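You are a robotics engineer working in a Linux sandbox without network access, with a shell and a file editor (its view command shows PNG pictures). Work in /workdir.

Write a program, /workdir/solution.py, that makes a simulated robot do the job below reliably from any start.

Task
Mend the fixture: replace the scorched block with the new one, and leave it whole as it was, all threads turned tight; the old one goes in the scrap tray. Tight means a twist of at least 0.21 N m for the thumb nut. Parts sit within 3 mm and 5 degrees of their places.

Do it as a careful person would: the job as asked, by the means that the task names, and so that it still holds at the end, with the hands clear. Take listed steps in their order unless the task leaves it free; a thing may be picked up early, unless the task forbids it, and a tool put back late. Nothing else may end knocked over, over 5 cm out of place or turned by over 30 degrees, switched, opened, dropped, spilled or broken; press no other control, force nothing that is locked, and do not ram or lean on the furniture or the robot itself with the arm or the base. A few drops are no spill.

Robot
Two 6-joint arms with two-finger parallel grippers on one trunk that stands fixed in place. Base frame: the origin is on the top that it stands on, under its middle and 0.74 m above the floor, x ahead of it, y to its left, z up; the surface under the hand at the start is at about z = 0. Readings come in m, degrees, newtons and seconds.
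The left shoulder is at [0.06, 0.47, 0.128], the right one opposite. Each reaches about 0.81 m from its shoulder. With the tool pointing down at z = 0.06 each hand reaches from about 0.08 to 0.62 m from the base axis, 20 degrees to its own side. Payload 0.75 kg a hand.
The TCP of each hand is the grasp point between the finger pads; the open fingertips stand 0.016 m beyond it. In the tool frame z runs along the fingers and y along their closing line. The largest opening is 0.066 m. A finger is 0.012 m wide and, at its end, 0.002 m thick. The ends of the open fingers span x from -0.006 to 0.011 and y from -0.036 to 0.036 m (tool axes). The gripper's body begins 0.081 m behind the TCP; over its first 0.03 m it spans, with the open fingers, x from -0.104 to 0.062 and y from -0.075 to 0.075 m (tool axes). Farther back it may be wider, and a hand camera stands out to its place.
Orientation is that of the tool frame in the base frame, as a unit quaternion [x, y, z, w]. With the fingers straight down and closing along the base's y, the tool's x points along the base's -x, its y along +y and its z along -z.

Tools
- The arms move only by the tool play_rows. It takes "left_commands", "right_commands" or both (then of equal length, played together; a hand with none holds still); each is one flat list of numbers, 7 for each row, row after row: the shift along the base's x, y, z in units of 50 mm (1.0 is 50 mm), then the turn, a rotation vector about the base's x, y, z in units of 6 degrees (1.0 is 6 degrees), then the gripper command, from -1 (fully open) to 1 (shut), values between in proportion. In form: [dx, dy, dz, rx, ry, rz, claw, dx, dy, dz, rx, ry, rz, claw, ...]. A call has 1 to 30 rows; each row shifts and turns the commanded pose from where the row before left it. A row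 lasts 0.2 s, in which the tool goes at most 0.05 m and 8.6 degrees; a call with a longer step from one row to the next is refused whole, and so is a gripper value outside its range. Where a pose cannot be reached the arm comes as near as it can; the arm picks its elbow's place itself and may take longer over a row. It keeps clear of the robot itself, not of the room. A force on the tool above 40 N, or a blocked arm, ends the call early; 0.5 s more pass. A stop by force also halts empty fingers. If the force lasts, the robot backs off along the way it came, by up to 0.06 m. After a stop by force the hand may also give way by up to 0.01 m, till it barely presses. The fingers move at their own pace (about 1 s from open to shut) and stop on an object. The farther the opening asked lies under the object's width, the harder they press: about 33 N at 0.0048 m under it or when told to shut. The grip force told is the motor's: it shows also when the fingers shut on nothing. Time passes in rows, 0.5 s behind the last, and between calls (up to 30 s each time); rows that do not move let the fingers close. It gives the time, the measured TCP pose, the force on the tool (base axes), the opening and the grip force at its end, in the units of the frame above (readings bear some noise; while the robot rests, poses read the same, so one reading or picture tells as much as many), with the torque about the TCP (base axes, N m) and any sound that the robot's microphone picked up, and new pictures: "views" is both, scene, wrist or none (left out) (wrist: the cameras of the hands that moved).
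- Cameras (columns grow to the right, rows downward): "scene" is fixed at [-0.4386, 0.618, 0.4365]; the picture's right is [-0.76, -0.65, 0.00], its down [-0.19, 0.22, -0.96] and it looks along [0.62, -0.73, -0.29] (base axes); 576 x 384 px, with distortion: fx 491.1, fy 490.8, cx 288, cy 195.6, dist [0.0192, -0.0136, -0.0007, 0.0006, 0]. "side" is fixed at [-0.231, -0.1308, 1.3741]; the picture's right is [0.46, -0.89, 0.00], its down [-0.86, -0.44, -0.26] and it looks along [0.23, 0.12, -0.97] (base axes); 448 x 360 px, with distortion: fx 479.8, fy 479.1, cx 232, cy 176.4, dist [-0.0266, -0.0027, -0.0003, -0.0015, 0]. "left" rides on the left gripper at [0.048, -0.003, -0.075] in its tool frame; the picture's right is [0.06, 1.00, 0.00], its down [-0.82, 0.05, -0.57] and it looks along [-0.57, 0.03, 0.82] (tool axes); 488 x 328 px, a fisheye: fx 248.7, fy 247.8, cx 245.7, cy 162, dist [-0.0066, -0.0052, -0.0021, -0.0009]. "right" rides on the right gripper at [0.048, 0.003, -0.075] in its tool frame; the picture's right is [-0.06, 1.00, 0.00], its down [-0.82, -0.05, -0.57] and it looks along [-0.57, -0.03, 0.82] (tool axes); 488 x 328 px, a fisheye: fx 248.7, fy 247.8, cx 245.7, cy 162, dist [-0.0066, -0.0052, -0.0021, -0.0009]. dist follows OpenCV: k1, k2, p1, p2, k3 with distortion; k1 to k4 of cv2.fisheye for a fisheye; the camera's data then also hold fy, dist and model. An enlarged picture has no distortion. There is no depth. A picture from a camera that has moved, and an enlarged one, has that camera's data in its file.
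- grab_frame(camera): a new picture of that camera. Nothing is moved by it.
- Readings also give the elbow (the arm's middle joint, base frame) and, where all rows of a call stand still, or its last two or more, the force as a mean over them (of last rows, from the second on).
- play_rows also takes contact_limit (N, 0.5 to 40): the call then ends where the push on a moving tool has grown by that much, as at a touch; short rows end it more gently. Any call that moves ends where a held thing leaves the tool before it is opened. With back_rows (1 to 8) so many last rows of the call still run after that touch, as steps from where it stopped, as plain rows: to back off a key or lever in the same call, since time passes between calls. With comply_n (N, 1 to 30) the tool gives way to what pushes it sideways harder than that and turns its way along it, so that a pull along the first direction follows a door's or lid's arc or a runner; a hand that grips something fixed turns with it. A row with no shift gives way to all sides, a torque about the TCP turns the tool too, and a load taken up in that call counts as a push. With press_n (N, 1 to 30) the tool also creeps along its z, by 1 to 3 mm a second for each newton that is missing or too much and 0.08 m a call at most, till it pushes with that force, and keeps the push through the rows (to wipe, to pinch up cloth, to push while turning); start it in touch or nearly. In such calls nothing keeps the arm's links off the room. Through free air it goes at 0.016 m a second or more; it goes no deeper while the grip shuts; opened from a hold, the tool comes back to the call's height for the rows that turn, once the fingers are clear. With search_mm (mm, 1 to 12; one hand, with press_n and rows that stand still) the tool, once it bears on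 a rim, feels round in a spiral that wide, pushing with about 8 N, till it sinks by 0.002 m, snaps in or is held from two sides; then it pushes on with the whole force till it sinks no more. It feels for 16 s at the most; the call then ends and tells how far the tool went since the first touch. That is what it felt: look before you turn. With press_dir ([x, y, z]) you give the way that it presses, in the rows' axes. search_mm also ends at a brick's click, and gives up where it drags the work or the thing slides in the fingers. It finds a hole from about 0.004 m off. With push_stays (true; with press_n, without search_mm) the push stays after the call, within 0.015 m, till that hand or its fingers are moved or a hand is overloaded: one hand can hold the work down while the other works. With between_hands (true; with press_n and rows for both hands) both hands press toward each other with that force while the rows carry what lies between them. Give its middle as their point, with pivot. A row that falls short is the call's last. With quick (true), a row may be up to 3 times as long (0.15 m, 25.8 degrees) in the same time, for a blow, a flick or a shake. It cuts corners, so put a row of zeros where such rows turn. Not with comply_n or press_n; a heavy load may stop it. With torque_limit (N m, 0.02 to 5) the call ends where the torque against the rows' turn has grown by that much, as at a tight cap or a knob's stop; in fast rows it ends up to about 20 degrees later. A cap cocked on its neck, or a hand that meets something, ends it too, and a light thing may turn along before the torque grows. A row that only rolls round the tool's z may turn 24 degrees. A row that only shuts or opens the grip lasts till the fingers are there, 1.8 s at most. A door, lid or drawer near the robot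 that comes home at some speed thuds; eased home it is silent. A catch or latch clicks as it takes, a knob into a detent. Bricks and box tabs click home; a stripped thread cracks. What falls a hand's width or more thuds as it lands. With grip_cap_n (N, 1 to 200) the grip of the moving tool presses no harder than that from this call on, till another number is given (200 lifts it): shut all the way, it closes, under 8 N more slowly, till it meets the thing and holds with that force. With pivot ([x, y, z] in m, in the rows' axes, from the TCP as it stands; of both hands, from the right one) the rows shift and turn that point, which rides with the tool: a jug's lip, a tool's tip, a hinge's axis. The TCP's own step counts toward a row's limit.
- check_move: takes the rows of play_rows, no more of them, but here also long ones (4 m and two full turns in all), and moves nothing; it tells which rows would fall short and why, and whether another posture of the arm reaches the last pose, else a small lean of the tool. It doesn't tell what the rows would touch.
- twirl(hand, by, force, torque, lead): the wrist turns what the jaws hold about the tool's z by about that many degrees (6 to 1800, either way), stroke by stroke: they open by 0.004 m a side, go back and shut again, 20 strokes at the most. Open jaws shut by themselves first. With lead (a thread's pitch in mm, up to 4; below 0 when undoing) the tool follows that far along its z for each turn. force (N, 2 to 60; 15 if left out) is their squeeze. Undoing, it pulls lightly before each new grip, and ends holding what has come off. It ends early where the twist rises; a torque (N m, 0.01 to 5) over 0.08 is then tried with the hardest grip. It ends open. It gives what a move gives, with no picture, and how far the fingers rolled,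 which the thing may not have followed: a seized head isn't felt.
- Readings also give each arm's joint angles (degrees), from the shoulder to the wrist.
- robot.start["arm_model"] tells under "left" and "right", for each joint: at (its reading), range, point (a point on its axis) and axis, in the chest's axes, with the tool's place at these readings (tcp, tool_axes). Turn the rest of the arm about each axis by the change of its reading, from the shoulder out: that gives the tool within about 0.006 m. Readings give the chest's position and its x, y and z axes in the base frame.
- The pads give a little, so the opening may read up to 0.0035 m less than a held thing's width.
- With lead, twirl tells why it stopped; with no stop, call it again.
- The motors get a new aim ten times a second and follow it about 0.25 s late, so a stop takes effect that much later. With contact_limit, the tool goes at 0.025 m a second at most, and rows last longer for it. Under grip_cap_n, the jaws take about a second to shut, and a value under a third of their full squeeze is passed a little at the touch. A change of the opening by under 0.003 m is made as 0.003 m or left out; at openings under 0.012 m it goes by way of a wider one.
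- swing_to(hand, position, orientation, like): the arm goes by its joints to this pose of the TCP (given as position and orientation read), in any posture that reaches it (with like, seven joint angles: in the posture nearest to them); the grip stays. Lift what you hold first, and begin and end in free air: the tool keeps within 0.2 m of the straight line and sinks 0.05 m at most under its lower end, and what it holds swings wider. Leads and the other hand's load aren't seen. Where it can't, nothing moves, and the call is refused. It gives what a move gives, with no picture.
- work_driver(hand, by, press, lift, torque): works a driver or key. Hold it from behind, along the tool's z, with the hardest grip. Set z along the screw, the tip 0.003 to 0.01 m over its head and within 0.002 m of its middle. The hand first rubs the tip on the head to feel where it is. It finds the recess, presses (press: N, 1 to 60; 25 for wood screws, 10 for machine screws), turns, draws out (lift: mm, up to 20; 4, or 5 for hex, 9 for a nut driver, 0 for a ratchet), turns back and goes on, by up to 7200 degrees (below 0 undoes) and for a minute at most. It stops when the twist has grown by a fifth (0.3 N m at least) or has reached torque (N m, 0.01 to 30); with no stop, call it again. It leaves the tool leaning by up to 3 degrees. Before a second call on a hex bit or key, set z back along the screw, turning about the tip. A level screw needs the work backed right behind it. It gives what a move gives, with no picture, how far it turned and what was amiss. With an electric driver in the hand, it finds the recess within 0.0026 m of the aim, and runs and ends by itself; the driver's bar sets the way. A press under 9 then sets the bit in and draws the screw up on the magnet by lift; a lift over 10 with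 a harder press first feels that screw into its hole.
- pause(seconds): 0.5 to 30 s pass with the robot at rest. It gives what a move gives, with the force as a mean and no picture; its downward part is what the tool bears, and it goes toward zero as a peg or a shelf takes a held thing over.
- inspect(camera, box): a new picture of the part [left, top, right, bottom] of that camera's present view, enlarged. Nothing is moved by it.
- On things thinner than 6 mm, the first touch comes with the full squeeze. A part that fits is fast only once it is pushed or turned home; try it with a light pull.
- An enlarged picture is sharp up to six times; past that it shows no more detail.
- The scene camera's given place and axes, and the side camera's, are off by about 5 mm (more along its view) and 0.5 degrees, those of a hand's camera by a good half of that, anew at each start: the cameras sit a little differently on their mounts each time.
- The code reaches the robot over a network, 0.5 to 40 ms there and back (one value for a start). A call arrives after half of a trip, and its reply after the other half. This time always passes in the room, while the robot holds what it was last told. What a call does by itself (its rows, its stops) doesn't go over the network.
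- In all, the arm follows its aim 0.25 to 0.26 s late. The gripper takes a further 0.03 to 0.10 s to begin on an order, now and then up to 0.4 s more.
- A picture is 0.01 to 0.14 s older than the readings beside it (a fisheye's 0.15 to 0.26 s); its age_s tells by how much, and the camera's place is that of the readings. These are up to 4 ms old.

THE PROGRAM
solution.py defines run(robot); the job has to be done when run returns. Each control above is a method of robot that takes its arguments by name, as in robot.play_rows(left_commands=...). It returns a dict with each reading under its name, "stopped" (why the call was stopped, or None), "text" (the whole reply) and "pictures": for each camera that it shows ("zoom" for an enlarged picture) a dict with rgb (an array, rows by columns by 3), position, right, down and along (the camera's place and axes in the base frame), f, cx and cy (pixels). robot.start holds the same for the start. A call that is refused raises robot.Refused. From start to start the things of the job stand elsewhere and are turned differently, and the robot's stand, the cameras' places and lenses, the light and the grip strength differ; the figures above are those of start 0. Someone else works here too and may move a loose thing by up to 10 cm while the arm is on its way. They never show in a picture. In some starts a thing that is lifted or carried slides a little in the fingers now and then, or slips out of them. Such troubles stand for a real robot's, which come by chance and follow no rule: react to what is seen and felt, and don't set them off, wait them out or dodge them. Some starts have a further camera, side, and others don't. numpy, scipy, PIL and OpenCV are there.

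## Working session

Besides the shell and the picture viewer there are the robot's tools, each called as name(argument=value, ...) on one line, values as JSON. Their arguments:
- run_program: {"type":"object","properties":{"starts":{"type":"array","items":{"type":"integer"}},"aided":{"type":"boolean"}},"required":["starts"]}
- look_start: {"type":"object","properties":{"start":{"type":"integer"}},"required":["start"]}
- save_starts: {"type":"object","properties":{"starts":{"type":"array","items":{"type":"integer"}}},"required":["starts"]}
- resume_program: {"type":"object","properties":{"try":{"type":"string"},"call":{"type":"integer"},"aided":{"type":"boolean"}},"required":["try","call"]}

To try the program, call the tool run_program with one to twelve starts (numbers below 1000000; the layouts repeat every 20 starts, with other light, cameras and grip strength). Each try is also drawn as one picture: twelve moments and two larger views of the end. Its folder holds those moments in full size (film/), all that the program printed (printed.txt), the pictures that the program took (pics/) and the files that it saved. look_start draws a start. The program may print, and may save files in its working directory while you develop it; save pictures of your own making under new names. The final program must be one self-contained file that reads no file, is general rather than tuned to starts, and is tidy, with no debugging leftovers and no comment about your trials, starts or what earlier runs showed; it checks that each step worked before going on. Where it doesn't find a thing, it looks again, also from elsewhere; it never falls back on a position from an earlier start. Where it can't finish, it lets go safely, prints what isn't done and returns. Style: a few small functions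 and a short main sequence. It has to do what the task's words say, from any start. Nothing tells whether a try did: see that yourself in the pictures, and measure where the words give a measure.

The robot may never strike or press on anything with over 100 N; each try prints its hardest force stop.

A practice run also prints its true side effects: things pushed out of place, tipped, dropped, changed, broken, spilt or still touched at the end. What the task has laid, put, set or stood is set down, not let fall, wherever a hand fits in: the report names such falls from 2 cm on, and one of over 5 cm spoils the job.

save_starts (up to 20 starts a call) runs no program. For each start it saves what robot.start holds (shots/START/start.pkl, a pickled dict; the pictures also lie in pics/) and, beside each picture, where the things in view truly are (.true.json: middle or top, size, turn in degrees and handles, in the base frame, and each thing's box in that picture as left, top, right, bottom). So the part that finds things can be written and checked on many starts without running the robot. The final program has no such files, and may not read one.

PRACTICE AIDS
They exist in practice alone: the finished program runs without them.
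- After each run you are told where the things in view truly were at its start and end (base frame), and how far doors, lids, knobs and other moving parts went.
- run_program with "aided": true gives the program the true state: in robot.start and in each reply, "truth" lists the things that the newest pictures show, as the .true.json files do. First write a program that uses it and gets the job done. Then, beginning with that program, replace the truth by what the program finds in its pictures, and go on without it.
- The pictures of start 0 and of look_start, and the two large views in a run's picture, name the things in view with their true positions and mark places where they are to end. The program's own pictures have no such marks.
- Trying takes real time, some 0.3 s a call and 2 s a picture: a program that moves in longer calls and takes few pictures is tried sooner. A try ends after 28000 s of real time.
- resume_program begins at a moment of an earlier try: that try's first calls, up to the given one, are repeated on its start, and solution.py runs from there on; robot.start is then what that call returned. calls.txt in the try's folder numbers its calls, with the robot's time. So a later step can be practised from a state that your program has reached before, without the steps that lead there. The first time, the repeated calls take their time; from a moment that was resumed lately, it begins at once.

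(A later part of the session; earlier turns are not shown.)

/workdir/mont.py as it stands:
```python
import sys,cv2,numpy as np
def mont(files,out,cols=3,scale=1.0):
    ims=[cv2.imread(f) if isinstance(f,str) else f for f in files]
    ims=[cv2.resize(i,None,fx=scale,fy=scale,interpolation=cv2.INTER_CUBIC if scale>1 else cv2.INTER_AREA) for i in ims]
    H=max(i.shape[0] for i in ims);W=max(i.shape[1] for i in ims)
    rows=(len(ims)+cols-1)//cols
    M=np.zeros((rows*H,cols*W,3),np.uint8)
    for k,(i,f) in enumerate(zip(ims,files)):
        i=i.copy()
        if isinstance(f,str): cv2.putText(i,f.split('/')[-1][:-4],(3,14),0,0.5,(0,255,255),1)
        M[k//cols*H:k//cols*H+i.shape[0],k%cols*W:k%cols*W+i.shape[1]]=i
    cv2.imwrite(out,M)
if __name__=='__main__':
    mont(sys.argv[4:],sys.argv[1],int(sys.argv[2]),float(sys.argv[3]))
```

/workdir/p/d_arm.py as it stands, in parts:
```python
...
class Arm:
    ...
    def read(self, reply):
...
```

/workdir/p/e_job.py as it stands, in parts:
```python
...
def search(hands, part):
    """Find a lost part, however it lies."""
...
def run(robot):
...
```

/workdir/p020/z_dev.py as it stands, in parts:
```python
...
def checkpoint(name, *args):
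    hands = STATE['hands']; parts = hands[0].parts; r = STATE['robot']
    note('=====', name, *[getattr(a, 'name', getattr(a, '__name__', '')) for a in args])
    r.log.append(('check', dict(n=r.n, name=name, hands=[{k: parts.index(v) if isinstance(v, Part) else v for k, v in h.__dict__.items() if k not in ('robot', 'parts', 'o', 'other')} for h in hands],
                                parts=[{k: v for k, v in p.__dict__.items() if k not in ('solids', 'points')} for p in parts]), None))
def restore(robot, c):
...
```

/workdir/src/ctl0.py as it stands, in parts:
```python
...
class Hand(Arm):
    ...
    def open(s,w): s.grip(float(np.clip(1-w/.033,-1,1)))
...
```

run_program(starts=[500,501,502,503,504,505,506,507,508,509,510,511], aided=false)

```text
start 500: the program crashed; ended at 1262 s after 1104 calls; force stops 0; side effects: none; picture: runs/021_start500/film.png
truly, at the start (base frame, m): new block middle [0.185, 0.297, 0.016], turned 119.0 degrees; nest plate middle [0.17, 0.01, 0.073], turned -90.0 degrees; pressure bridge middle [0.17, 0.01, 0.099], turned -90.0 degrees; spacer sleeve middle [0.17, 0.078, 0.09], turned -90.0 degrees; thrust collar middle [0.17, 0.078, 0.121], turned -90.0 degrees; spacer sleeve middle [0.17, -0.058, 0.09], turned -90.0 degrees; thrust collar middle [0.17, -0.058, 0.121], turned -90.0 degrees; thumb nut middle [0.17, 0.078, 0.134], turned -90.0 degrees; thumb nut middle [0.17, -0.058, 0.134], turned -90.0 degrees; scorched block middle [0.17, 0.01, 0.06], turned -90.0 degrees; scrap bin top [0.103, -0.264, 0.004], turned -92.0 degrees; leaflet middle [0.473, -0.043, 0.133], turned -90.0 degrees; scrap tray middle [0.103, -0.264, 0.023], turned -92.0 degrees
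truly, at the end (base frame, m): new block middle [0.17, 0.01, 0.06], turned 90.0 degrees; nest plate middle [0.17, 0.009, 0.073], turned -90.0 degrees; pressure bridge middle [0.171, 0.01, 0.099], turned -90.0 degrees; spacer sleeve middle [0.171, 0.078, 0.09], turned -90.0 degrees; thrust collar middle [0.171, 0.078, 0.121], turned -90.0 degrees; spacer sleeve middle [0.17, -0.058, 0.09], turned -90.0 degrees; thrust collar middle [0.171, -0.058, 0.121], turned -91.0 degrees; thumb nut middle [0.17, 0.078, 0.134], turned 3.0 degrees; thumb nut middle [0.17, -0.058, 0.134], turned -38.0 degrees; scorched block middle [0.104, -0.261, 0.02], turned -2.0 degrees; scrap bin top [0.104, -0.264, 0.004], turned -92.0 degrees; scrap tray middle [0.104, -0.264, 0.023], turned -92.0 degrees
Mishap: stopped in row 4 (right hand): the held thing left the tool; the commanded pose is now the measured one
Traceback (most recent call last):
  File "solution.py", line 1546, in run
    pickle.dump(({k: v for k, v in robot.start.items() if k != 'pictures'}, robot.log), open('log.pkl', 'wb'))
    ~~~~~~~~~~~^^^^^^^^^^^^^^^^^^^^^^^^^^^^^^^^^^^^^^^^^^^^^^^^^^^^^^^^^^^^^^^^^^^^^^^^^^^^^^^^^^^^^^^^^^^^^^^
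_pickle.PicklingError: Can't pickle <class '<run_path>.Hand'>: import of module '<run_path>' failed

start 501: the program crashed; ended at 1249 s after 1120 calls; force stops 0; side effects: none; picture: runs/021_start501/film.png
truly, at the start (base frame, m): new block middle [0.173, 0.275, 0.016], turned 63.0 degrees; nest plate middle [0.22, 0.06, 0.073], turned -90.0 degrees; pressure bridge middle [0.22, 0.06, 0.099], turned -90.0 degrees; spacer sleeve middle [0.22, 0.128, 0.09], turned -90.0 degrees; thrust collar middle [0.22, 0.128, 0.121], turned -90.0 degrees; spacer sleeve middle [0.22, -0.008, 0.09], turned -90.0 degrees; thrust collar middle [0.22, -0.008, 0.121], turned -90.0 degrees; thumb nut middle [0.22, 0.128, 0.134], turned -90.0 degrees; thumb nut middle [0.22, -0.008, 0.134], turned -90.0 degrees; scorched block middle [0.22, 0.06, 0.06], turned -90.0 degrees; scrap bin top [0.194, -0.243, 0.004], turned -109.0 degrees; leaflet middle [0.507, 0.207, 0.133], turned -82.0 degrees; scrap tray middle [0.194, -0.243, 0.023], turned -109.0 degrees
truly, at the end (base frame, m): new block middle [0.22, 0.06, 0.06], turned 90.0 degrees; nest plate middle [0.22, 0.06, 0.073], turned -90.0 degrees; pressure bridge middle [0.22, 0.06, 0.099], turned -90.0 degrees; spacer sleeve middle [0.221, 0.128, 0.09], turned -90.0 degrees; thrust collar middle [0.221, 0.128, 0.121], turned -90.0 degrees; spacer sleeve middle [0.22, -0.008, 0.09], turned -90.0 degrees; thrust collar middle [0.22, -0.008, 0.121], turned -90.0 degrees; thumb nut middle [0.22, 0.128, 0.134], turned -14.0 degrees; thumb nut middle [0.22, -0.008, 0.134], turned 15.0 degrees; scorched block middle [0.197, -0.241, 0.02], turned -18.0 degrees; scrap bin top [0.195, -0.243, 0.004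], turned -109.0 degrees; scrap tray middle [0.195, -0.243, 0.023], turned -109.0 degrees; leaflet middle [0.507, 0.207, 0.133], turned -82.0 degrees
Mishap: stopped in row 6 (right hand): the held thing left the tool; the commanded pose is now the measured one
Traceback (most recent call last):
  File "solution.py", line 1546, in run
    pickle.dump(({k: v for k, v in robot.start.items() if k != 'pictures'}, robot.log), open('log.pkl', 'wb'))
    ~~~~~~~~~~~^^^^^^^^^^^^^^^^^^^^^^^^^^^^^^^^^^^^^^^^^^^^^^^^^^^^^^^^^^^^^^^^^^^^^^^^^^^^^^^^^^^^^^^^^^^^^^^
_pickle.PicklingError: Can't pickle <class '<run_path>.Hand'>: import of module '<run_path>' failed

start 502: the program crashed; ended at 1326 s after 1182 calls; force stops 0; side effects: none; picture: runs/021_start502/film.png
truly, at the start (base frame, m): new block middle [0.299, 0.125, 0.016], turned -11.0 degrees; nest plate middle [0.22, -0.04, 0.073], turned -90.0 degrees; pressure bridge middle [0.22, -0.04, 0.099], turned -90.0 degrees; spacer sleeve middle [0.22, 0.028, 0.09], turned -90.0 degrees; thrust collar middle [0.22, 0.028, 0.121], turned -90.0 degrees; spacer sleeve middle [0.22, -0.108, 0.09], turned -90.0 degrees; thrust collar middle [0.22, -0.108, 0.121], turned -90.0 degrees; thumb nut middle [0.22, 0.028, 0.134], turned -90.0 degrees; thumb nut middle [0.22, -0.108, 0.134], turned -90.0 degrees; scorched block middle [0.22, -0.04, 0.06], turned -90.0 degrees; scrap bin top [0.291, -0.295, 0.004], turned -69.0 degrees; scrap tray middle [0.291, -0.295, 0.023], turned -69.0 degrees; leaflet middle [0.53, -0.076, 0.133], turned -92.0 degrees
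truly, at the end (base frame, m): new block middle [0.22, -0.04, 0.06], turned -90.0 degrees; nest plate middle [0.22, -0.04, 0.073], turned -90.0 degrees; pressure bridge middle [0.22, -0.04, 0.099], turned -90.0 degrees; spacer sleeve middle [0.221, 0.028, 0.09], turned -90.0 degrees; thrust collar middle [0.22, 0.028, 0.121], turned -90.0 degrees; spacer sleeve middle [0.22, -0.108, 0.09], turned -165.0 degrees; thrust collar middle [0.221, -0.108, 0.121], turned -90.0 degrees; thumb nut middle [0.22, 0.028, 0.134], turned 31.0 degrees; thumb nut middle [0.22, -0.108, 0.134], turned 13.0 degrees; scorched block middle [0.292, -0.291, 0.02], turned -159.0 degrees; scrap bin top [0.291, -0.295, 0.004], turned -69.0 degrees; scrap tray middle [0.291, -0.295, 0.023], turned -69.0 degrees
Mishap: stopped in row 8 (left hand): the held thing left the tool; the commanded pose is now the measured one
Mishap: stopped in row 8 (right hand): the held thing left the tool; the commanded pose is now the measured one
Traceback (most recent call last):
  File "solution.py", line 1546, in run
    pickle.dump(({k: v for k, v in robot.start.items() if k != 'pictures'}, robot.log), open('log.pkl', 'wb'))
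    ~~~~~~~~~~~^^^^^^^^^^^^^^^^^^^^^^^^^^^^^^^^^^^^^^^^^^^^^^^^^^^^^^^^^^^^^^^^^^^^^^^^^^^^^^^^^^^^^^^^^^^^^^^
_pickle.PicklingError: Can't pickle <class '<run_path>.Hand'>: import of module '<run_path>' failed

start 503: the program crashed; ended at 1219 s after 1084 calls; force stops 0; side effects: none; picture: runs/021_start503/film.png
truly, at the start (base frame, m): new block middle [0.2, 0.246, 0.016], turned -132.0 degrees; nest plate middle [0.17, 0.01, 0.073], turned -90.0 degrees; pressure bridge middle [0.17, 0.01, 0.099], turned -90.0 degrees; spacer sleeve middle [0.17, 0.078, 0.09], turned -90.0 degrees; thrust collar middle [0.17, 0.078, 0.121], turned -90.0 degrees; spacer sleeve middle [0.17, -0.058, 0.09], turned -90.0 degrees; thrust collar middle [0.17, -0.058, 0.121], turned -90.0 degrees; thumb nut middle [0.17, 0.078, 0.134], turned -90.0 degrees; thumb nut middle [0.17, -0.058, 0.134], turned -90.0 degrees; scorched block middle [0.17, 0.01, 0.06], turned -90.0 degrees; scrap bin top [0.183, -0.284, 0.004], turned -64.0 degrees; leaflet middle [0.396, 0.111, 0.133], turned -102.0 degrees; scrap tray middle [0.183, -0.284, 0.023], turned -64.0 degrees
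truly, at the end (base frame, m): new block middle [0.17, 0.01, 0.06], turned -90.0 degrees; nest plate middle [0.171, 0.01, 0.073], turned -90.0 degrees; pressure bridge middle [0.17, 0.01, 0.099], turned -90.0 degrees; spacer sleeve middle [0.171, 0.078, 0.09], turned -89.0 degrees; thrust collar middle [0.17, 0.078, 0.121], turned -90.0 degrees; spacer sleeve middle [0.17, -0.058, 0.09], turned -89.0 degrees; thrust collar middle [0.171, -0.058, 0.121], turned -91.0 degrees; thumb nut middle [0.17, 0.078, 0.134], turned -8.0 degrees; thumb nut middle [0.17, -0.058, 0.134], turned 29.0 degrees; scorched block middle [0.181, -0.283, 0.02], turned -154.0 degrees; scrap bin top [0.183, -0.283, 0.004], turned -64.0 degrees; scrap tray middle [0.183, -0.283, 0.023], turned -64.0 degrees; leaflet middle [0.396, 0.111, 0.133], turned -102.0 degrees
Mishap: the sleeve is not where it was
Traceback (most recent call last):
  File "solution.py", line 1546, in run
    pickle.dump(({k: v for k, v in robot.start.items() if k != 'pictures'}, robot.log), open('log.pkl', 'wb'))
    ~~~~~~~~~~~^^^^^^^^^^^^^^^^^^^^^^^^^^^^^^^^^^^^^^^^^^^^^^^^^^^^^^^^^^^^^^^^^^^^^^^^^^^^^^^^^^^^^^^^^^^^^^^
_pickle.PicklingError: Can't pickle <class '<run_path>.Hand'>: import of module '<run_path>' failed

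start 504: the program crashed; ended at 1258 s after 1095 calls; force stops 0; side effects: none; picture: runs/021_start504/film.png
truly, at the start (base frame, m): new block middle [0.162, 0.212, 0.016], turned 123.0 degrees; nest plate middle [0.17, 0.01, 0.073], turned -90.0 degrees; pressure bridge middle [0.17, 0.01, 0.099], turned -90.0 degrees; spacer sleeve middle [0.17, 0.078, 0.09], turned -90.0 degrees; thrust collar middle [0.17, 0.078, 0.121], turned -90.0 degrees; spacer sleeve middle [0.17, -0.058, 0.09], turned -90.0 degrees; thrust collar middle [0.17, -0.058, 0.121], turned -90.0 degrees; thumb nut middle [0.17, 0.078, 0.134], turned -90.0 degrees; thumb nut middle [0.17, -0.058, 0.134], turned -90.0 degrees; scorched block middle [0.17, 0.01, 0.06], turned -90.0 degrees; scrap bin top [0.228, -0.249, 0.004], turned -71.0 degrees; leaflet middle [0.459, 0.034, 0.133], turned -92.0 degrees; scrap tray middle [0.228, -0.249, 0.023], turned -71.0 degrees
truly, at the end (base frame, m): new block middle [0.17, 0.01, 0.06], turned 90.0 degrees; nest plate middle [0.171, 0.01, 0.073], turned -90.0 degrees; pressure bridge middle [0.171, 0.01, 0.099], turned -90.0 degrees; spacer sleeve middle [0.171, 0.078, 0.09], turned -90.0 degrees; thrust collar middle [0.171, 0.078, 0.121], turned -90.0 degrees; spacer sleeve middle [0.17, -0.058, 0.09], turned -90.0 degrees; thrust collar middle [0.17, -0.058, 0.121], turned -91.0 degrees; thumb nut middle [0.17, 0.078, 0.134], turned -19.0 degrees; thumb nut middle [0.17, -0.058, 0.134], turned 19.0 degrees; scorched block middle [0.23, -0.249, 0.02], turned -162.0 degrees; scrap bin top [0.228, -0.249, 0.004], turned -71.0 degrees; scrap tray middle [0.228, -0.249, 0.023], turned -71.0 degrees
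Traceback (most recent call last):
  File "solution.py", line 1546, in run
    pickle.dump(({k: v for k, v in robot.start.items() if k != 'pictures'}, robot.log), open('log.pkl', 'wb'))
    ~~~~~~~~~~~^^^^^^^^^^^^^^^^^^^^^^^^^^^^^^^^^^^^^^^^^^^^^^^^^^^^^^^^^^^^^^^^^^^^^^^^^^^^^^^^^^^^^^^^^^^^^^^
_pickle.PicklingError: Can't pickle <class '<run_path>.Hand'>: import of module '<run_path>' failed

start 505: the program crashed; ended at 1206 s after 1058 calls; force stops 0; side effects: none; picture: runs/021_start505/film.png
truly, at the start (base frame, m): new block middle [0.243, 0.146, 0.016], turned -104.0 degrees; nest plate middle [0.17, 0.01, 0.073], turned -90.0 degrees; pressure bridge middle [0.17, 0.01, 0.099], turned -90.0 degrees; spacer sleeve middle [0.17, 0.078, 0.09], turned -90.0 degrees; thrust collar middle [0.17, 0.078, 0.121], turned -90.0 degrees; spacer sleeve middle [0.17, -0.058, 0.09], turned -90.0 degrees; thrust collar middle [0.17, -0.058, 0.121], turned -90.0 degrees; thumb nut middle [0.17, 0.078, 0.134], turned -90.0 degrees; thumb nut middle [0.17, -0.058, 0.134], turned -90.0 degrees; scorched block middle [0.17, 0.01, 0.06], turned -90.0 degrees; scrap bin top [0.134, -0.25, 0.004], turned -122.0 degrees; leaflet middle [0.461, 0.009, 0.133], turned -77.0 degrees; scrap tray middle [0.134, -0.25, 0.023], turned -122.0 degrees
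truly, at the end (base frame, m): new block middle [0.17, 0.01, 0.06], turned -90.0 degrees; nest plate middle [0.171, 0.009, 0.073], turned -90.0 degrees; pressure bridge middle [0.17, 0.01, 0.099], turned -90.0 degrees; spacer sleeve middle [0.171, 0.078, 0.09], turned -90.0 degrees; thrust collar middle [0.171, 0.078, 0.121], turned -90.0 degrees; spacer sleeve middle [0.17, -0.058, 0.09], turned -90.0 degrees; thrust collar middle [0.171, -0.058, 0.121], turned -90.0 degrees; thumb nut middle [0.17, 0.078, 0.134], turned -7.0 degrees; thumb nut middle [0.17, -0.058, 0.134], turned 3.0 degrees; scorched block middle [0.135, -0.248, 0.02], turned -31.0 degrees; scrap bin top [0.134, -0.25, 0.004], turned -122.0 degrees; scrap tray middle [0.134, -0.25, 0.023], turned -122.0 degrees
Traceback (most recent call last):
  File "solution.py", line 1546, in run
    pickle.dump(({k: v for k, v in robot.start.items() if k != 'pictures'}, robot.log), open('log.pkl', 'wb'))
    ~~~~~~~~~~~^^^^^^^^^^^^^^^^^^^^^^^^^^^^^^^^^^^^^^^^^^^^^^^^^^^^^^^^^^^^^^^^^^^^^^^^^^^^^^^^^^^^^^^^^^^^^^^
_pickle.PicklingError: Can't pickle <class '<run_path>.Hand'>: import of module '<run_path>' failed

start 506: the program crashed; ended at 1250 s after 1110 calls; force stops 0; side effects: none; picture: runs/021_start506/film.png
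truly, at the start (base frame, m): new block middle [0.127, 0.26, 0.016], turned 149.0 degrees; nest plate middle [0.22, 0.06, 0.073], turned -90.0 degrees; pressure bridge middle [0.22, 0.06, 0.099], turned -90.0 degrees; spacer sleeve middle [0.22, 0.128, 0.09], turned -90.0 degrees; thrust collar middle [0.22, 0.128, 0.121], turned -90.0 degrees; spacer sleeve middle [0.22, -0.008, 0.09], turned -90.0 degrees; thrust collar middle [0.22, -0.008, 0.121], turned -90.0 degrees; thumb nut middle [0.22, 0.128, 0.134], turned -90.0 degrees; thumb nut middle [0.22, -0.008, 0.134], turned -90.0 degrees; scorched block middle [0.22, 0.06, 0.06], turned -90.0 degrees; scrap bin top [0.316, -0.248, 0.004], turned -92.0 degrees; leaflet middle [0.495, 0.108, 0.133], turned -72.0 degrees; scrap tray middle [0.316, -0.248, 0.023], turned -92.0 degrees
truly, at the end (base frame, m): new block middle [0.22, 0.06, 0.06], turned 90.0 degrees; nest plate middle [0.22, 0.059, 0.073], turned -90.0 degrees; pressure bridge middle [0.22, 0.06, 0.099], turned -90.0 degrees; spacer sleeve middle [0.22, 0.128, 0.09], turned -90.0 degrees; thrust collar middle [0.221, 0.128, 0.121], turned -65.0 degrees; spacer sleeve middle [0.22, -0.008, 0.09], turned -90.0 degrees; thrust collar middle [0.22, -0.008, 0.121], turned -91.0 degrees; thumb nut middle [0.22, 0.128, 0.134], turned -140.0 degrees; thumb nut middle [0.22, -0.008, 0.134], turned 32.0 degrees; scorched block middle [0.316, -0.241, 0.02], turned -1.0 degrees; scrap bin top [0.316, -0.247, 0.004], turned -92.0 degrees; scrap tray middle [0.316, -0.247, 0.023], turned -92.0 degrees
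Mishap: the collar is not in the fingers as it should be
Traceback (most recent call last):
  File "solution.py", line 1546, in run
    pickle.dump(({k: v for k, v in robot.start.items() if k != 'pictures'}, robot.log), open('log.pkl', 'wb'))
    ~~~~~~~~~~~^^^^^^^^^^^^^^^^^^^^^^^^^^^^^^^^^^^^^^^^^^^^^^^^^^^^^^^^^^^^^^^^^^^^^^^^^^^^^^^^^^^^^^^^^^^^^^^
_pickle.PicklingError: Can't pickle <class '<run_path>.Hand'>: import of module '<run_path>' failed

start 507: the program crashed; ended at 1250 s after 1135 calls; force stops 0; side effects: none; picture: runs/021_start507/film.png
truly, at the start (base frame, m): new block middle [0.191, 0.307, 0.016], turned 81.0 degrees; nest plate middle [0.22, -0.04, 0.073], turned -90.0 degrees; pressure bridge middle [0.22, -0.04, 0.099], turned -90.0 degrees; spacer sleeve middle [0.22, 0.028, 0.09], turned -90.0 degrees; thrust collar middle [0.22, 0.028, 0.121], turned -90.0 degrees; spacer sleeve middle [0.22, -0.108, 0.09], turned -90.0 degrees; thrust collar middle [0.22, -0.108, 0.121], turned -90.0 degrees; thumb nut middle [0.22, 0.028, 0.134], turned -90.0 degrees; thumb nut middle [0.22, -0.108, 0.134], turned -90.0 degrees; scorched block middle [0.22, -0.04, 0.06], turned -90.0 degrees; scrap bin top [0.243, -0.383, 0.004], turned -52.0 degrees; leaflet middle [0.499, 0.09, 0.133], turned -103.0 degrees; scrap tray middle [0.243, -0.383, 0.023], turned -52.0 degrees
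truly, at the end (base frame, m): new block middle [0.22, -0.04, 0.06], turned 90.0 degrees; nest plate middle [0.221, -0.039, 0.073], turned -90.0 degrees; pressure bridge middle [0.221, -0.04, 0.099], turned -90.0 degrees; spacer sleeve middle [0.22, 0.028, 0.09], turned -91.0 degrees; thrust collar middle [0.221, 0.028, 0.121], turned -90.0 degrees; spacer sleeve middle [0.22, -0.108, 0.09], turned -75.0 degrees; thrust collar middle [0.22, -0.108, 0.121], turned -123.0 degrees; thumb nut middle [0.22, 0.028, 0.134], turned -36.0 degrees; thumb nut middle [0.22, -0.108, 0.134], turned 25.0 degrees; scorched block middle [0.242, -0.379, 0.02], turned -142.0 degrees; scrap bin top [0.243, -0.383, 0.004], turned -52.0 degrees; scrap tray middle [0.243, -0.383, 0.023], turned -52.0 degrees
Mishap: the collar is not where it was
Traceback (most recent call last):
  File "solution.py", line 1546, in run
    pickle.dump(({k: v for k, v in robot.start.items() if k != 'pictures'}, robot.log), open('log.pkl', 'wb'))
    ~~~~~~~~~~~^^^^^^^^^^^^^^^^^^^^^^^^^^^^^^^^^^^^^^^^^^^^^^^^^^^^^^^^^^^^^^^^^^^^^^^^^^^^^^^^^^^^^^^^^^^^^^^
_pickle.PicklingError: Can't pickle <class '<run_path>.Hand'>: import of module '<run_path>' failed

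start 508: the program crashed; ended at 1226 s after 1092 calls; force stops 0; side effects: none; picture: runs/021_start508/film.png
truly, at the start (base frame, m): new block middle [0.141, 0.233, 0.016], turned 21.0 degrees; nest plate middle [0.17, 0.01, 0.073], turned -90.0 degrees; pressure bridge middle [0.17, 0.01, 0.099], turned -90.0 degrees; spacer sleeve middle [0.17, 0.078, 0.09], turned -90.0 degrees; thrust collar middle [0.17, 0.078, 0.121], turned -90.0 degrees; spacer sleeve middle [0.17, -0.058, 0.09], turned -90.0 degrees; thrust collar middle [0.17, -0.058, 0.121], turned -90.0 degrees; thumb nut middle [0.17, 0.078, 0.134], turned -90.0 degrees; thumb nut middle [0.17, -0.058, 0.134], turned -90.0 degrees; scorched block middle [0.17, 0.01, 0.06], turned -90.0 degrees; scrap bin top [0.218, -0.261, 0.004], turned -79.0 degrees; leaflet middle [0.446, 0.164, 0.133], turned -98.0 degrees; scrap tray middle [0.218, -0.261, 0.023], turned -79.0 degrees
truly, at the end (base frame, m): new block middle [0.17, 0.01, 0.06], turned 90.0 degrees; nest plate middle [0.171, 0.009, 0.073], turned -90.0 degrees; pressure bridge middle [0.17, 0.011, 0.099], turned -90.0 degrees; spacer sleeve middle [0.17, 0.078, 0.09], turned -90.0 degrees; thrust collar middle [0.171, 0.078, 0.121], turned -90.0 degrees; spacer sleeve middle [0.17, -0.058, 0.09], turned -90.0 degrees; thrust collar middle [0.17, -0.058, 0.121], turned -90.0 degrees; thumb nut middle [0.17, 0.078, 0.134], turned 15.0 degrees; thumb nut middle [0.17, -0.058, 0.134], turned 24.0 degrees; scorched block middle [0.217, -0.259, 0.02], turned -168.0 degrees; scrap bin top [0.218, -0.261, 0.004], turned -79.0 degrees; scrap tray middle [0.218, -0.261, 0.023], turned -79.0 degrees; leaflet middle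 [0.446, 0.164, 0.133], turned -98.0 degrees
Traceback (most recent call last):
  File "solution.py", line 1546, in run
    pickle.dump(({k: v for k, v in robot.start.items() if k != 'pictures'}, robot.log), open('log.pkl', 'wb'))
    ~~~~~~~~~~~^^^^^^^^^^^^^^^^^^^^^^^^^^^^^^^^^^^^^^^^^^^^^^^^^^^^^^^^^^^^^^^^^^^^^^^^^^^^^^^^^^^^^^^^^^^^^^^
_pickle.PicklingError: Can't pickle <class '<run_path>.Hand'>: import of module '<run_path>' failed

start 509: the program crashed; ended at 1294 s after 1169 calls; force stops 0; side effects: none; picture: runs/021_start509/film.png
truly, at the start (base frame, m): new block middle [0.276, 0.12, 0.016], turned -103.0 degrees; nest plate middle [0.22, -0.09, 0.073], turned -90.0 degrees; pressure bridge middle [0.22, -0.09, 0.099], turned -90.0 degrees; spacer sleeve middle [0.22, -0.022, 0.09], turned -90.0 degrees; thrust collar middle [0.22, -0.022, 0.121], turned -90.0 degrees; spacer sleeve middle [0.22, -0.158, 0.09], turned -90.0 degrees; thrust collar middle [0.22, -0.158, 0.121], turned -90.0 degrees; thumb nut middle [0.22, -0.022, 0.134], turned -90.0 degrees; thumb nut middle [0.22, -0.158, 0.134], turned -90.0 degrees; scorched block middle [0.22, -0.09, 0.06], turned -90.0 degrees; scrap bin top [0.298, -0.377, 0.004], turned -120.0 degrees; scrap tray middle [0.298, -0.377, 0.023], turned -120.0 degrees
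truly, at the end (base frame, m): new block middle [0.22, -0.09, 0.06], turned -90.0 degrees; nest plate middle [0.221, -0.09, 0.073], turned -90.0 degrees; pressure bridge middle [0.22, -0.09, 0.099], turned -90.0 degrees; spacer sleeve middle [0.221, -0.022, 0.09], turned -96.0 degrees; thrust collar middle [0.22, -0.022, 0.121], turned -90.0 degrees; spacer sleeve middle [0.22, -0.158, 0.09], turned -90.0 degrees; thrust collar middle [0.22, -0.158, 0.121], turned -91.0 degrees; thumb nut middle [0.22, -0.022, 0.134], turned -21.0 degrees; thumb nut middle [0.22, -0.158, 0.134], turned 30.0 degrees; scorched block middle [0.299, -0.375, 0.02], turned -30.0 degrees; scrap bin top [0.298, -0.377, 0.004], turned -120.0 degrees; scrap tray middle [0.298, -0.377, 0.023], turned -120.0 degrees
Mishap: stopped in row 7 (right hand): the held thing left the tool; the commanded pose is now the measured one
Mishap: the sleeve is not where it was
Traceback (most recent call last):
  File "solution.py", line 1546, in run
    pickle.dump(({k: v for k, v in robot.start.items() if k != 'pictures'}, robot.log), open('log.pkl', 'wb'))
    ~~~~~~~~~~~^^^^^^^^^^^^^^^^^^^^^^^^^^^^^^^^^^^^^^^^^^^^^^^^^^^^^^^^^^^^^^^^^^^^^^^^^^^^^^^^^^^^^^^^^^^^^^^
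_pickle.PicklingError: Can't pickle <class '<run_path>.Hand'>: import of module '<run_path>' failed

start 510: the program crashed; ended at 1208 s after 1075 calls; force stops 0; side effects: none; picture: runs/021_start510/film.png
truly, at the start (base frame, m): new block middle [0.187, 0.269, 0.016], turned 125.0 degrees; nest plate middle [0.22, 0.06, 0.073], turned -90.0 degrees; pressure bridge middle [0.22, 0.06, 0.099], turned -90.0 degrees; spacer sleeve middle [0.22, 0.128, 0.09], turned -90.0 degrees; thrust collar middle [0.22, 0.128, 0.121], turned -90.0 degrees; spacer sleeve middle [0.22, -0.008, 0.09], turned -90.0 degrees; thrust collar middle [0.22, -0.008, 0.121], turned -90.0 degrees; thumb nut middle [0.22, 0.128, 0.134], turned -90.0 degrees; thumb nut middle [0.22, -0.008, 0.134], turned -90.0 degrees; scorched block middle [0.22, 0.06, 0.06], turned -90.0 degrees; scrap bin top [0.216, -0.242, 0.004], turned -63.0 degrees; leaflet middle [0.435, 0.17, 0.133], turned -96.0 degrees; scrap tray middle [0.216, -0.242, 0.023], turned -63.0 degrees
truly, at the end (base frame, m): new block middle [0.22, 0.06, 0.06], turned 90.0 degrees; nest plate middle [0.221, 0.059, 0.073], turned -90.0 degrees; pressure bridge middle [0.22, 0.06, 0.099], turned -90.0 degrees; spacer sleeve middle [0.221, 0.128, 0.09], turned -83.0 degrees; thrust collar middle [0.221, 0.128, 0.121], turned -91.0 degrees; spacer sleeve middle [0.22, -0.008, 0.09], turned -90.0 degrees; thrust collar middle [0.22, -0.008, 0.121], turned -90.0 degrees; thumb nut middle [0.22, 0.128, 0.134], turned -22.0 degrees; thumb nut middle [0.22, -0.008, 0.134], turned 13.0 degrees; scorched block middle [0.22, -0.243, 0.02], turned -154.0 degrees; scrap bin top [0.216, -0.242, 0.004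], turned -63.0 degrees; scrap tray middle [0.216, -0.242, 0.023], turned -63.0 degrees; leaflet middle [0.435, 0.17, 0.133], turned -96.0 degrees
Mishap: stopped in row 6 (left hand): the held thing left the tool; the commanded pose is now the measured one
Traceback (most recent call last):
  File "solution.py", line 1546, in run
    pickle.dump(({k: v for k, v in robot.start.items() if k != 'pictures'}, robot.log), open('log.pkl', 'wb'))
    ~~~~~~~~~~~^^^^^^^^^^^^^^^^^^^^^^^^^^^^^^^^^^^^^^^^^^^^^^^^^^^^^^^^^^^^^^^^^^^^^^^^^^^^^^^^^^^^^^^^^^^^^^^
_pickle.PicklingError: Can't pickle <class '<run_path>.Hand'>: import of module '<run_path>' failed

start 511: the program crashed; ended at 1280 s after 1153 calls; force stops 0; side effects: none; picture: runs/021_start511/film.png
truly, at the start (base frame, m): new block middle [0.238, 0.178, 0.016], turned 61.0 degrees; nest plate middle [0.17, 0.01, 0.073], turned -90.0 degrees; pressure bridge middle [0.17, 0.01, 0.099], turned -90.0 degrees; spacer sleeve middle [0.17, 0.078, 0.09], turned -90.0 degrees; thrust collar middle [0.17, 0.078, 0.121], turned -90.0 degrees; spacer sleeve middle [0.17, -0.058, 0.09], turned -90.0 degrees; thrust collar middle [0.17, -0.058, 0.121], turned -90.0 degrees; thumb nut middle [0.17, 0.078, 0.134], turned -90.0 degrees; thumb nut middle [0.17, -0.058, 0.134], turned -90.0 degrees; scorched block middle [0.17, 0.01, 0.06], turned -90.0 degrees; scrap bin top [0.189, -0.25, 0.004], turned -83.0 degrees; leaflet middle [0.442, -0.041, 0.133], turned -96.0 degrees; scrap tray middle [0.189, -0.25, 0.023], turned -83.0 degrees
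truly, at the end (base frame, m): new block middle [0.17, 0.01, 0.06], turned 90.0 degrees; nest plate middle [0.17, 0.011, 0.073], turned -90.0 degrees; pressure bridge middle [0.171, 0.01, 0.099], turned -90.0 degrees; spacer sleeve middle [0.17, 0.078, 0.09], turned -85.0 degrees; thrust collar middle [0.17, 0.078, 0.121], turned -90.0 degrees; spacer sleeve middle [0.17, -0.058, 0.09], turned -89.0 degrees; thrust collar middle [0.17, -0.058, 0.121], turned -90.0 degrees; thumb nut middle [0.17, 0.078, 0.134], turned 12.0 degrees; thumb nut middle [0.17, -0.058, 0.134], turned 32.0 degrees; scorched block middle [0.188, -0.249, 0.02], turned -173.0 degrees; scrap bin top [0.19, -0.25, 0.004], turned -83.0 degrees; scrap tray middle [0.19, -0.25, 0.023], turned -83.0 degrees
Mishap: stopped in row 7 (right hand): the held thing left the tool; the commanded pose is now the measured one
Mishap: stopped in row 6 (left hand): the held thing left the tool; the commanded pose is now the measured one
Mishap: stopped in row 8 (left hand): the held thing left the tool; the commanded pose is now the measured one
Traceback (most recent call last):
  File "solution.py", line 1546, in run
    pickle.dump(({k: v for k, v in robot.start.items() if k != 'pictures'}, robot.log), open('log.pkl', 'wb'))
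    ~~~~~~~~~~~^^^^^^^^^^^^^^^^^^^^^^^^^^^^^^^^^^^^^^^^^^^^^^^^^^^^^^^^^^^^^^^^^^^^^^^^^^^^^^^^^^^^^^^^^^^^^^^
_pickle.PicklingError: Can't pickle <class '<run_path>.Hand'>: import of module '<run_path>' failed
```

```bash
cd /workdir; sed -i "s/if k not in ('solids', 'points')/if k not in ('solids', 'points', 'hands')/" p/z_dev.py; for d in runs/021*; do echo $d $(grep TIGHT $d/out.txt | awk '{print $4}') $(grep "SEATED nut" $d/out.txt | sed -n '2p;4p' | cut -c29-52) "|" $(sed -n '/check_on/,$p' $d/out.txt | grep measure | cut -c36-90); done; echo; grep -B8 -A12 "MISHAP" runs/021_start506/out.txt | cut -c1-140
```

```text
runs/021_start500 0.58 0.44 -0.4 -0.1 0.5] 0.97 560 -0.4 0.7 0.3] 0.98 502 | 0.94 moved [ 0.3 1.4 -0.8] [-2.5 -0. 0.2] at [ 100.1
runs/021_start501 0.39 0.4 -0.3 0.3 0.2] 0.84 691 -0.5 0.7 0.2] 0.97 558 | 1.00 moved [1.1 0.4 0.6] [-1.3 0.6 0.1] at [ 204.6 -2
runs/021_start502 0.47 0.4 -0.3 -0.5 0.1] 0.96 733 -0.1 0.4 0.6] 1.00 525 | 0.97 moved [-1. 0.7 1. ] [1. 0.1 0.3] at [ 287.3 -2
runs/021_start503 0.39 0.37 -0.3 -0.2 0.5] 0.98 653 -0.5 0.9 0.5] 1.00 597 | 1.00 moved [-0.7 1.2 0.1] [-1.6 -1.9 -0.2] at [ 184.3
runs/021_start504 0.44 0.39 -0.5 -0.1 0.2] 0.90 682 -0.5 0.5 0.4] 0.96 609 | 0.98 moved [-1.8 -0.4 1.9] [ 0.9 0.1 -0.1] at [ 229.9
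runs/021_start505 0.46 0.43 -0.1 0.1 0.6] 1.00 506 -0.5 0.9 0.6] 0.98 642 | 0.99 moved [ 1.2 -0.3 0.4] [-1.7 1.8 0.3] at [ 136.9
runs/021_start506 0.38 0.45 -0.3 0.1 -0. ] 0.95 143 -0.2 0.4 -0.3] 0.91 684 | 1.00 moved [ 1.2 2.4 -1. ] [-2.1 -0.2 0.2] at [ 314.6
runs/021_start507 0.38 0.45 -0.7 -0.4 -0.3] 0.90 544 -0.6 0.1 0.3] 0.93 630 | 1.00 moved [-1.6 1.5 -1.6] [-0.7 -2.1 -0. ] at [ 244.5
runs/021_start508 0.39 0.37 -0.2 -0.3 -0.1] 0.96 482 -0.1 0.5 0.5] 0.97 544 | 0.98 moved [-0.8 1. 0.2] [-0.5 -0.5 0. ] at [ 216.4
runs/021_start509 0.41 0.44 -0.1 -0.5 -0.1] 0.94 589 -0.3 0.4 0.5] 0.96 694 | 0.99 moved [ 0.7 0.8 -1.1] [-1.5 1.4 0. ] at [ 300.7
runs/021_start510 0.4 0.48 -0.4 0.1 0.4] 1.00 664 -0.5 0.9 0.4] 1.00 570 | 1.00 moved [ 0.4 -1.2 0.6] [-1.7 -2.1 -0.6] at [ 212.6
runs/021_start511 0.42 0.39 -0.3 -0.4 0.4] 1.00 318 -0.3 0.4 0.1] 1.00 570 | 1.00 moved [-1.2 0.7 -1.1] [-2.3 -0.6 -0.2] at [ 187.9

 699   796    glide [  0.2   0.8 -79.3] miss [ 0.8 -0.3  1. ] z 97.4 F [0.3, -0.6, 1.3]
 701   797  measure collar 0.90 moved [ 1.1 -0.5  0.3] [ 0.2 -0.3 -0. ] at [101.1  99.6  -0.8]
 702   798    glide [  0.3  -0.3 -55.5] miss [ 0.3 -0.3  0.9] z 42.6 F [-0.6, -0.8, 2.7]
 704   800  measure collar 0.91 moved [0.7 0.5 0. ] [-0.   0.1 -0. ] at [101.8 100.1  -0.8]
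 705   801    glide [  0.5   0.5 -25.6] miss [-0.2 -0.6  0.6] z 17.4 F [-0.7, -0.6, 1.7]
 707   804    glide [  0.    0.  159.2] miss [-0.6 -0.5  0. ] z 175.5 F [0.2, -1.9, -2.6]
 709   805  measure collar 0.44 moved [-0.6 -0.3 -1.2] [-1.2  2.   0. ] at [100.6  99.3 157.2]
 709   805  measure collar 0.46 moved [-1.3 -0.6 -1.8] [-3.2  5.6  0. ] at [ 99.9  98.9 156.6]
 709   805 MISHAP the collar is not in the fingers as it should be
 709   805 ===== mishap left collar
 711   805  chosen left 0.025 [130.  230.   17.5] lean 0 heading 90 refused 0
 713   810    glide [ 28.9 130.4  -0.4] miss [ 0.1 -1.   0.8] z 176.3 F [1.0, -4.2, 0.9]
 714   812    glide [  -0.1    1.  -128.8] miss [ 0.7 -0.3  0.6] z 48.1 F [0.3, -0.3, 2.1]
 715   813    glide [ -0.7   0.3 -18.6] miss [ 1.1 -1.5  0.9] z 30.5 F [0.3, -0.6, 2.8]
 716   814    glide [-1.1  1.5 -3. ] miss [ 0.3 -0.7  0.8] z 28.3 F [0.0, -1.7, 1.6]
 717   815    glide [-0.3  0.7 -3.3] miss [ 0.1 -0.3  0. ] z 25.0 F [0.6, -0.7, 1.9]
 718   816    glide [-0.1  0.3 -2.5] miss [ 0.2 -0.5  1.2] z 23.6 F [-0.5, -0.5, 2.0]
 719   817    glide [-0.2  0.5 -3.7] miss [ 0.2 -0.5  0.3] z 20.3 F [0.0, -0.6, 2.2]
 720   818    glide [-0.2  0.5 -2.8] miss [ 0.2 -0.7  0.3] z 17.7 F [1.1, -1.3, 1.8]
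 721   819    glide [-0.2  0.7 -2.8] miss [ 0.3 -1.1  1.3] z 16.3 F [0.4, -0.2, 8.3]
 724   822    glide [ 0.1 -0.  35. ] miss [-0.9 -0.2  0.1] z 51.6 F [-0.5, -1.3, -3.6]
```

View /workdir/runs/021_start511/film.png

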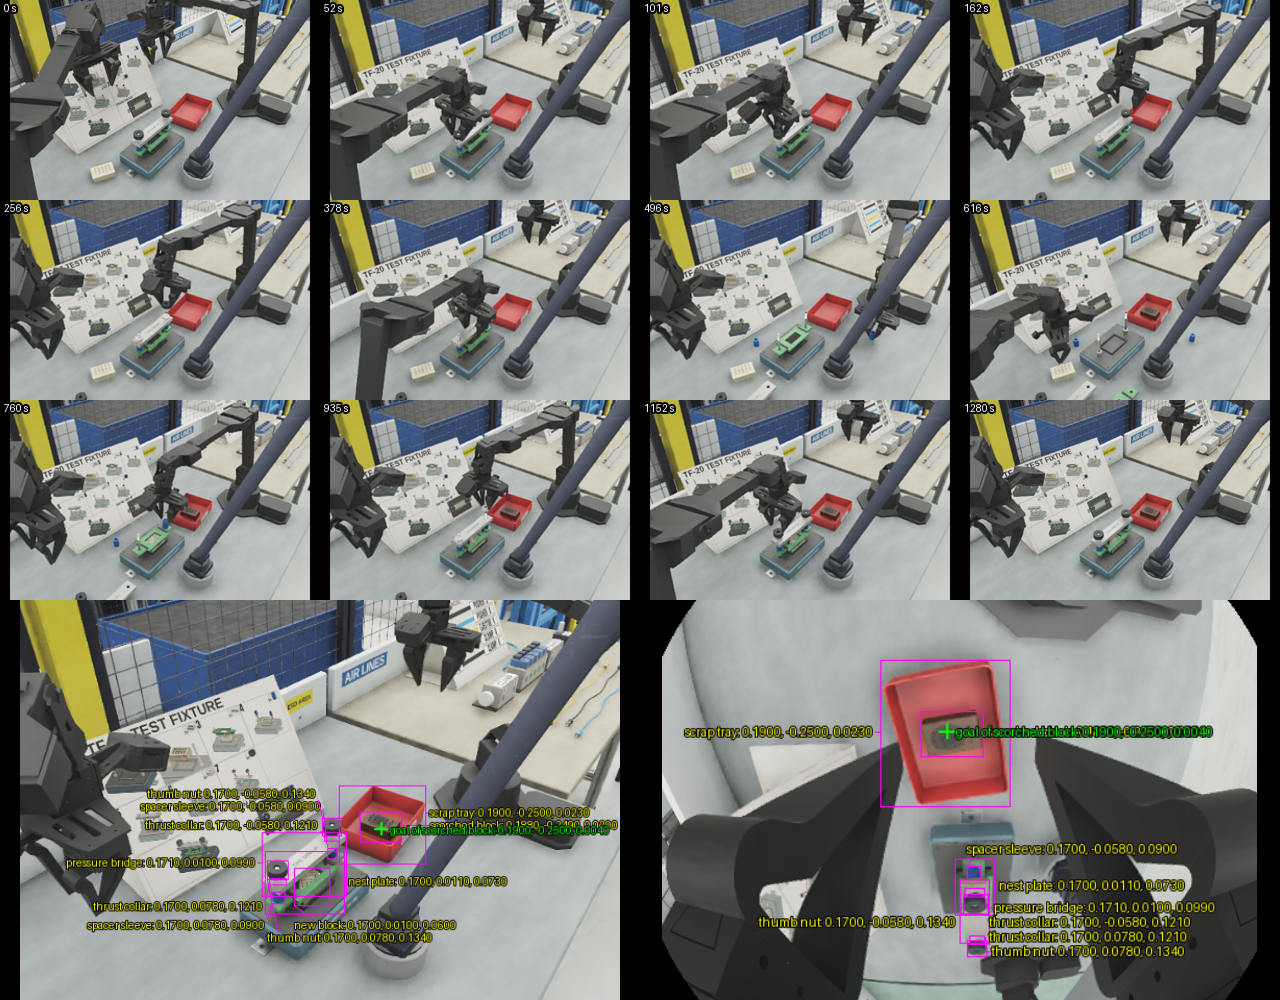

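```bash
cd /workdir; python3 - <<'E'
import glob,re,collections,numpy as np
R=collections.defaultdict(list)
for f in sorted(glob.glob('runs/021*/out.txt')+glob.glob('runs/018*/out.txt')):
    L=open(f).read().split('\n')
    for l,n in zip(L,L[1:]):
        m=re.search(r'measure (.*) (\S+) moved',l)
        if m: R[m[1],'grasp' if 'grasp' in n else 'seat' if 'SEATED' in n else 'other'].append(float(m[2]))
        m=re.search(r'look (\S+) (\S+)',l)
        if m: R['look',m[1]].append(float(m[2]))
for k in sorted(R): print(k,len(R[k]),sorted(R[k])[:9])
E
grep -n "collar" runs/021_start506/out.txt | sed -n '/MISHAP/,+12p' | cut -c1-100; python3 mont.py tmp/m.png 2 1 runs/021_start506/d0704.jpg runs/021_start506/d0709.jpg
```

```text
('bridge', 'grasp') 115 [0.77, 0.8, 0.81, 0.81, 0.81, 0.82, 0.82, 0.82, 0.83]
('bridge', 'other') 72 [0.93, 0.93, 0.94, 0.95, 0.96, 0.97, 0.97, 0.97, 0.97]
('bridge', 'seat') 24 [0.9, 0.9, 0.91, 0.92, 0.92, 0.93, 0.94, 0.94, 0.94]
('collar', 'grasp') 194 [0.54, 0.55, 0.6, 0.6, 0.62, 0.63, 0.63, 0.63, 0.64]
('collar', 'other') 159 [0.0, 0.0, 0.0, 0.44, 0.46, 0.81, 0.82, 0.82, 0.82]
('collar', 'seat') 48 [0.42, 0.54, 0.56, 0.58, 0.59, 0.6, 0.63, 0.63, 0.64]
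('look', 'left') 669 [0.59, 0.62, 0.63, 0.64, 0.66, 0.68, 0.69, 0.69, 0.71]
('look', 'right') 508 [0.59, 0.61, 0.62, 0.64, 0.66, 0.69, 0.72, 0.74, 0.74]
('new block', 'grasp') 73 [0.62, 0.62, 0.67, 0.7, 0.73, 0.74, 0.76, 0.81, 0.81]
('new block', 'other') 54 [0.04, 0.59, 0.63, 0.84, 0.84, 0.84, 0.85, 0.86, 0.86]
('new block', 'seat') 24 [0.77, 0.94, 0.94, 0.94, 0.94, 0.95, 0.95, 0.95, 0.95]
('nut', 'grasp') 212 [0.67, 0.67, 0.68, 0.7, 0.71, 0.72, 0.72, 0.72, 0.72]
('nut', 'other') 148 [0.88, 0.9, 0.9, 0.91, 0.91, 0.91, 0.92, 0.92, 0.92]
('nut', 'seat') 96 [0.84, 0.87, 0.89, 0.9, 0.9, 0.9, 0.91, 0.91, 0.91]
('plate', 'grasp') 97 [0.78, 0.78, 0.78, 0.78, 0.78, 0.79, 0.8, 0.8, 0.8]
('plate', 'other') 79 [0.04, 0.8, 0.82, 0.82, 0.83, 0.83, 0.84, 0.85, 0.86]
('plate', 'seat') 25 [0.79, 0.82, 0.83, 0.83, 0.84, 0.84, 0.84, 0.86, 0.86]
('scorched block', 'grasp') 24 [0.61, 0.64, 0.65, 0.65, 0.65, 0.65, 0.65, 0.66, 0.66]
('scorched block', 'other') 38 [0.81, 0.83, 0.83, 0.86, 0.91, 0.91, 0.92, 0.94, 0.94]
('scorched block', 'seat') 1 [0.72]
('sleeve', 'grasp') 199 [0.55, 0.57, 0.58, 0.61, 0.61, 0.61, 0.61, 0.62, 0.63]
('sleeve', 'other') 158 [0.0, 0.03, 0.39, 0.72, 0.72, 0.73, 0.74, 0.74, 0.75]
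('sleeve', 'seat') 48 [0.81, 0.83, 0.85, 0.87, 0.87, 0.88, 0.89, 0.89, 0.89]
('tray', 'other') 24 [0.71, 0.73, 0.73, 0.8, 0.84, 0.85, 0.86, 0.86, 0.87]
577: 709   805 MISHAP the collar is not in the fingers as it should be
578: 709   805 ===== mishap left collar
590: 726   823  measure collar 0.90 moved [-0.7  0.2 -0.8] [ 0. -0. -0.] at [129.6 229.1  -0.8]
594: 733   829  identify collar match 0.95 gain 429 [127.7 227.9   2.3] tilt 179 from [129.6 229.1  
595: 735   831  identify collar match 0.95 gain 440 [127.7 227.6   2.4] tilt 0 from [127.7 227.9   2
599: 742   838  measure collar 0.82 moved [1.  1.1 0.9] [ 0.   0.1 -0. ] at [128.8 228.7  -1.1]
601: 745   841  measure collar 0.94 moved [ 1.   0.3 -0.3] [-0.1  0.   0. ] at [129.8 229.   -1.4]
604: 750   847  measure collar 0.63 moved [ 0.2 -0.2 -1.6] [-1.3 -0.5  0. ] at [130.  228.2 156. ]
607: 754   850  measure collar 0.72 moved [0.  0.  0.4] [-0.8  0.6 -0. ] at [212.9 126.3 156.1]
611: 757   852  measure collar 0.78 moved [-0.1  0.1  0.2] [-0.2  0.3 -0. ] at [212.9 125.8 148.3]
628: 770   864 LOWERED collar 0 -1.8 -24.5
631: 775   868  measure collar 0.56 moved [-0.1  0.1  0.1] [-0.1  0.1 -0. ] at [212.9 126.2 117.1]
632: 775   868 SEATED collar True [-0.1  0.1  0.1] 0.56 -8
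```

View /workdir/tmp/m.png

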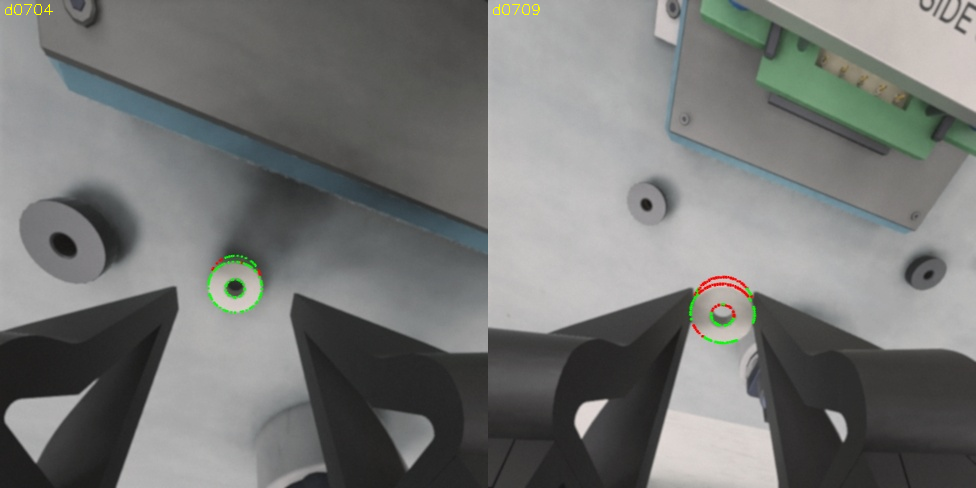

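```bash
cd /workdir; python3 - <<'E'
import glob,re,subprocess
fs=[]
for f in sorted(glob.glob('runs/021*/out.txt')+glob.glob('runs/018*/out.txt')):
    L=open(f).read().split('\n')
    for l,n in zip(L,L[1:]):
        m=re.search(r'measure (.*) (\S+) moved',l); k=re.search(r'look (\S+) (\S+)',l)
        if m and .2<float(m[2])<.575 and ('grasp' in n or 'SEATED' in n) or k and float(k[2])<.625:
            print(f[5:17],l[:100],n.split()[2]); fs.append(f[:-7]+'d%04d.jpg'%int(l.split()[0]))
subprocess.run(['python3','mont.py','tmp/m.png','4','0.65']+fs)
E
```

```text
018_start414  698   796  look right 0.62 [-0.4  0.4  0.7] [-0.2 -0.1  0.2] glide
018_start414  706   803  look right 0.59 [0.5 0.3 1.3] [-0.1 -0.   0. ] glide
018_start415  713   814  look right 0.61 [-0.   0.6  1.6] [ 0.2  0.  -0.2] glide
018_start429  802   879  measure collar 0.55 moved [-0.1  0.4 -0.1] [1.7 0.6 0. ] at [ 201.1 -280.1  158. ] grasp
021_start500  551   659  look left 0.62 [-0.4 -0.3  0.2] [-0. -0.  0.] measure
021_start503  813   897  measure collar 0.54 moved [ 0.2  0.2 -0.2] [ 0.1 -0.   0. ] at [172.9 -57.2 116.8] SEATED
021_start504  546   653  look left 0.59 [-0.5 -0.   0.3] [-0.   0.  -0.1] measure
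021_start506  587   690  measure sleeve 0.55 moved [ 0.1 -0.4 -0.7] [ 0.4 -0.  -0. ] at [180.6 299.7 155.6] grasp
021_start506  594   695  measure sleeve 0.57 moved [ 0.  -0.1 -0.1] [ 0. -0.  0.] at [212.9 125.3 149. ] grasp
021_start506  775   868  measure collar 0.56 moved [-0.1  0.1  0.1] [-0.1  0.1 -0. ] at [212.9 126.2 117.1] SEATED
021_start506  822   913  measure collar 0.42 moved [ 0.2 -0.2 -0.1] [-0.  0.  0.] at [214.3 -10.  116.9] SEATED
021_start509  861   942  measure collar 0.54 moved [-0.   0.4 -0.5] [ 1.3 -0.  -0. ] at [ 200.  -278.2  157.8] grasp
```

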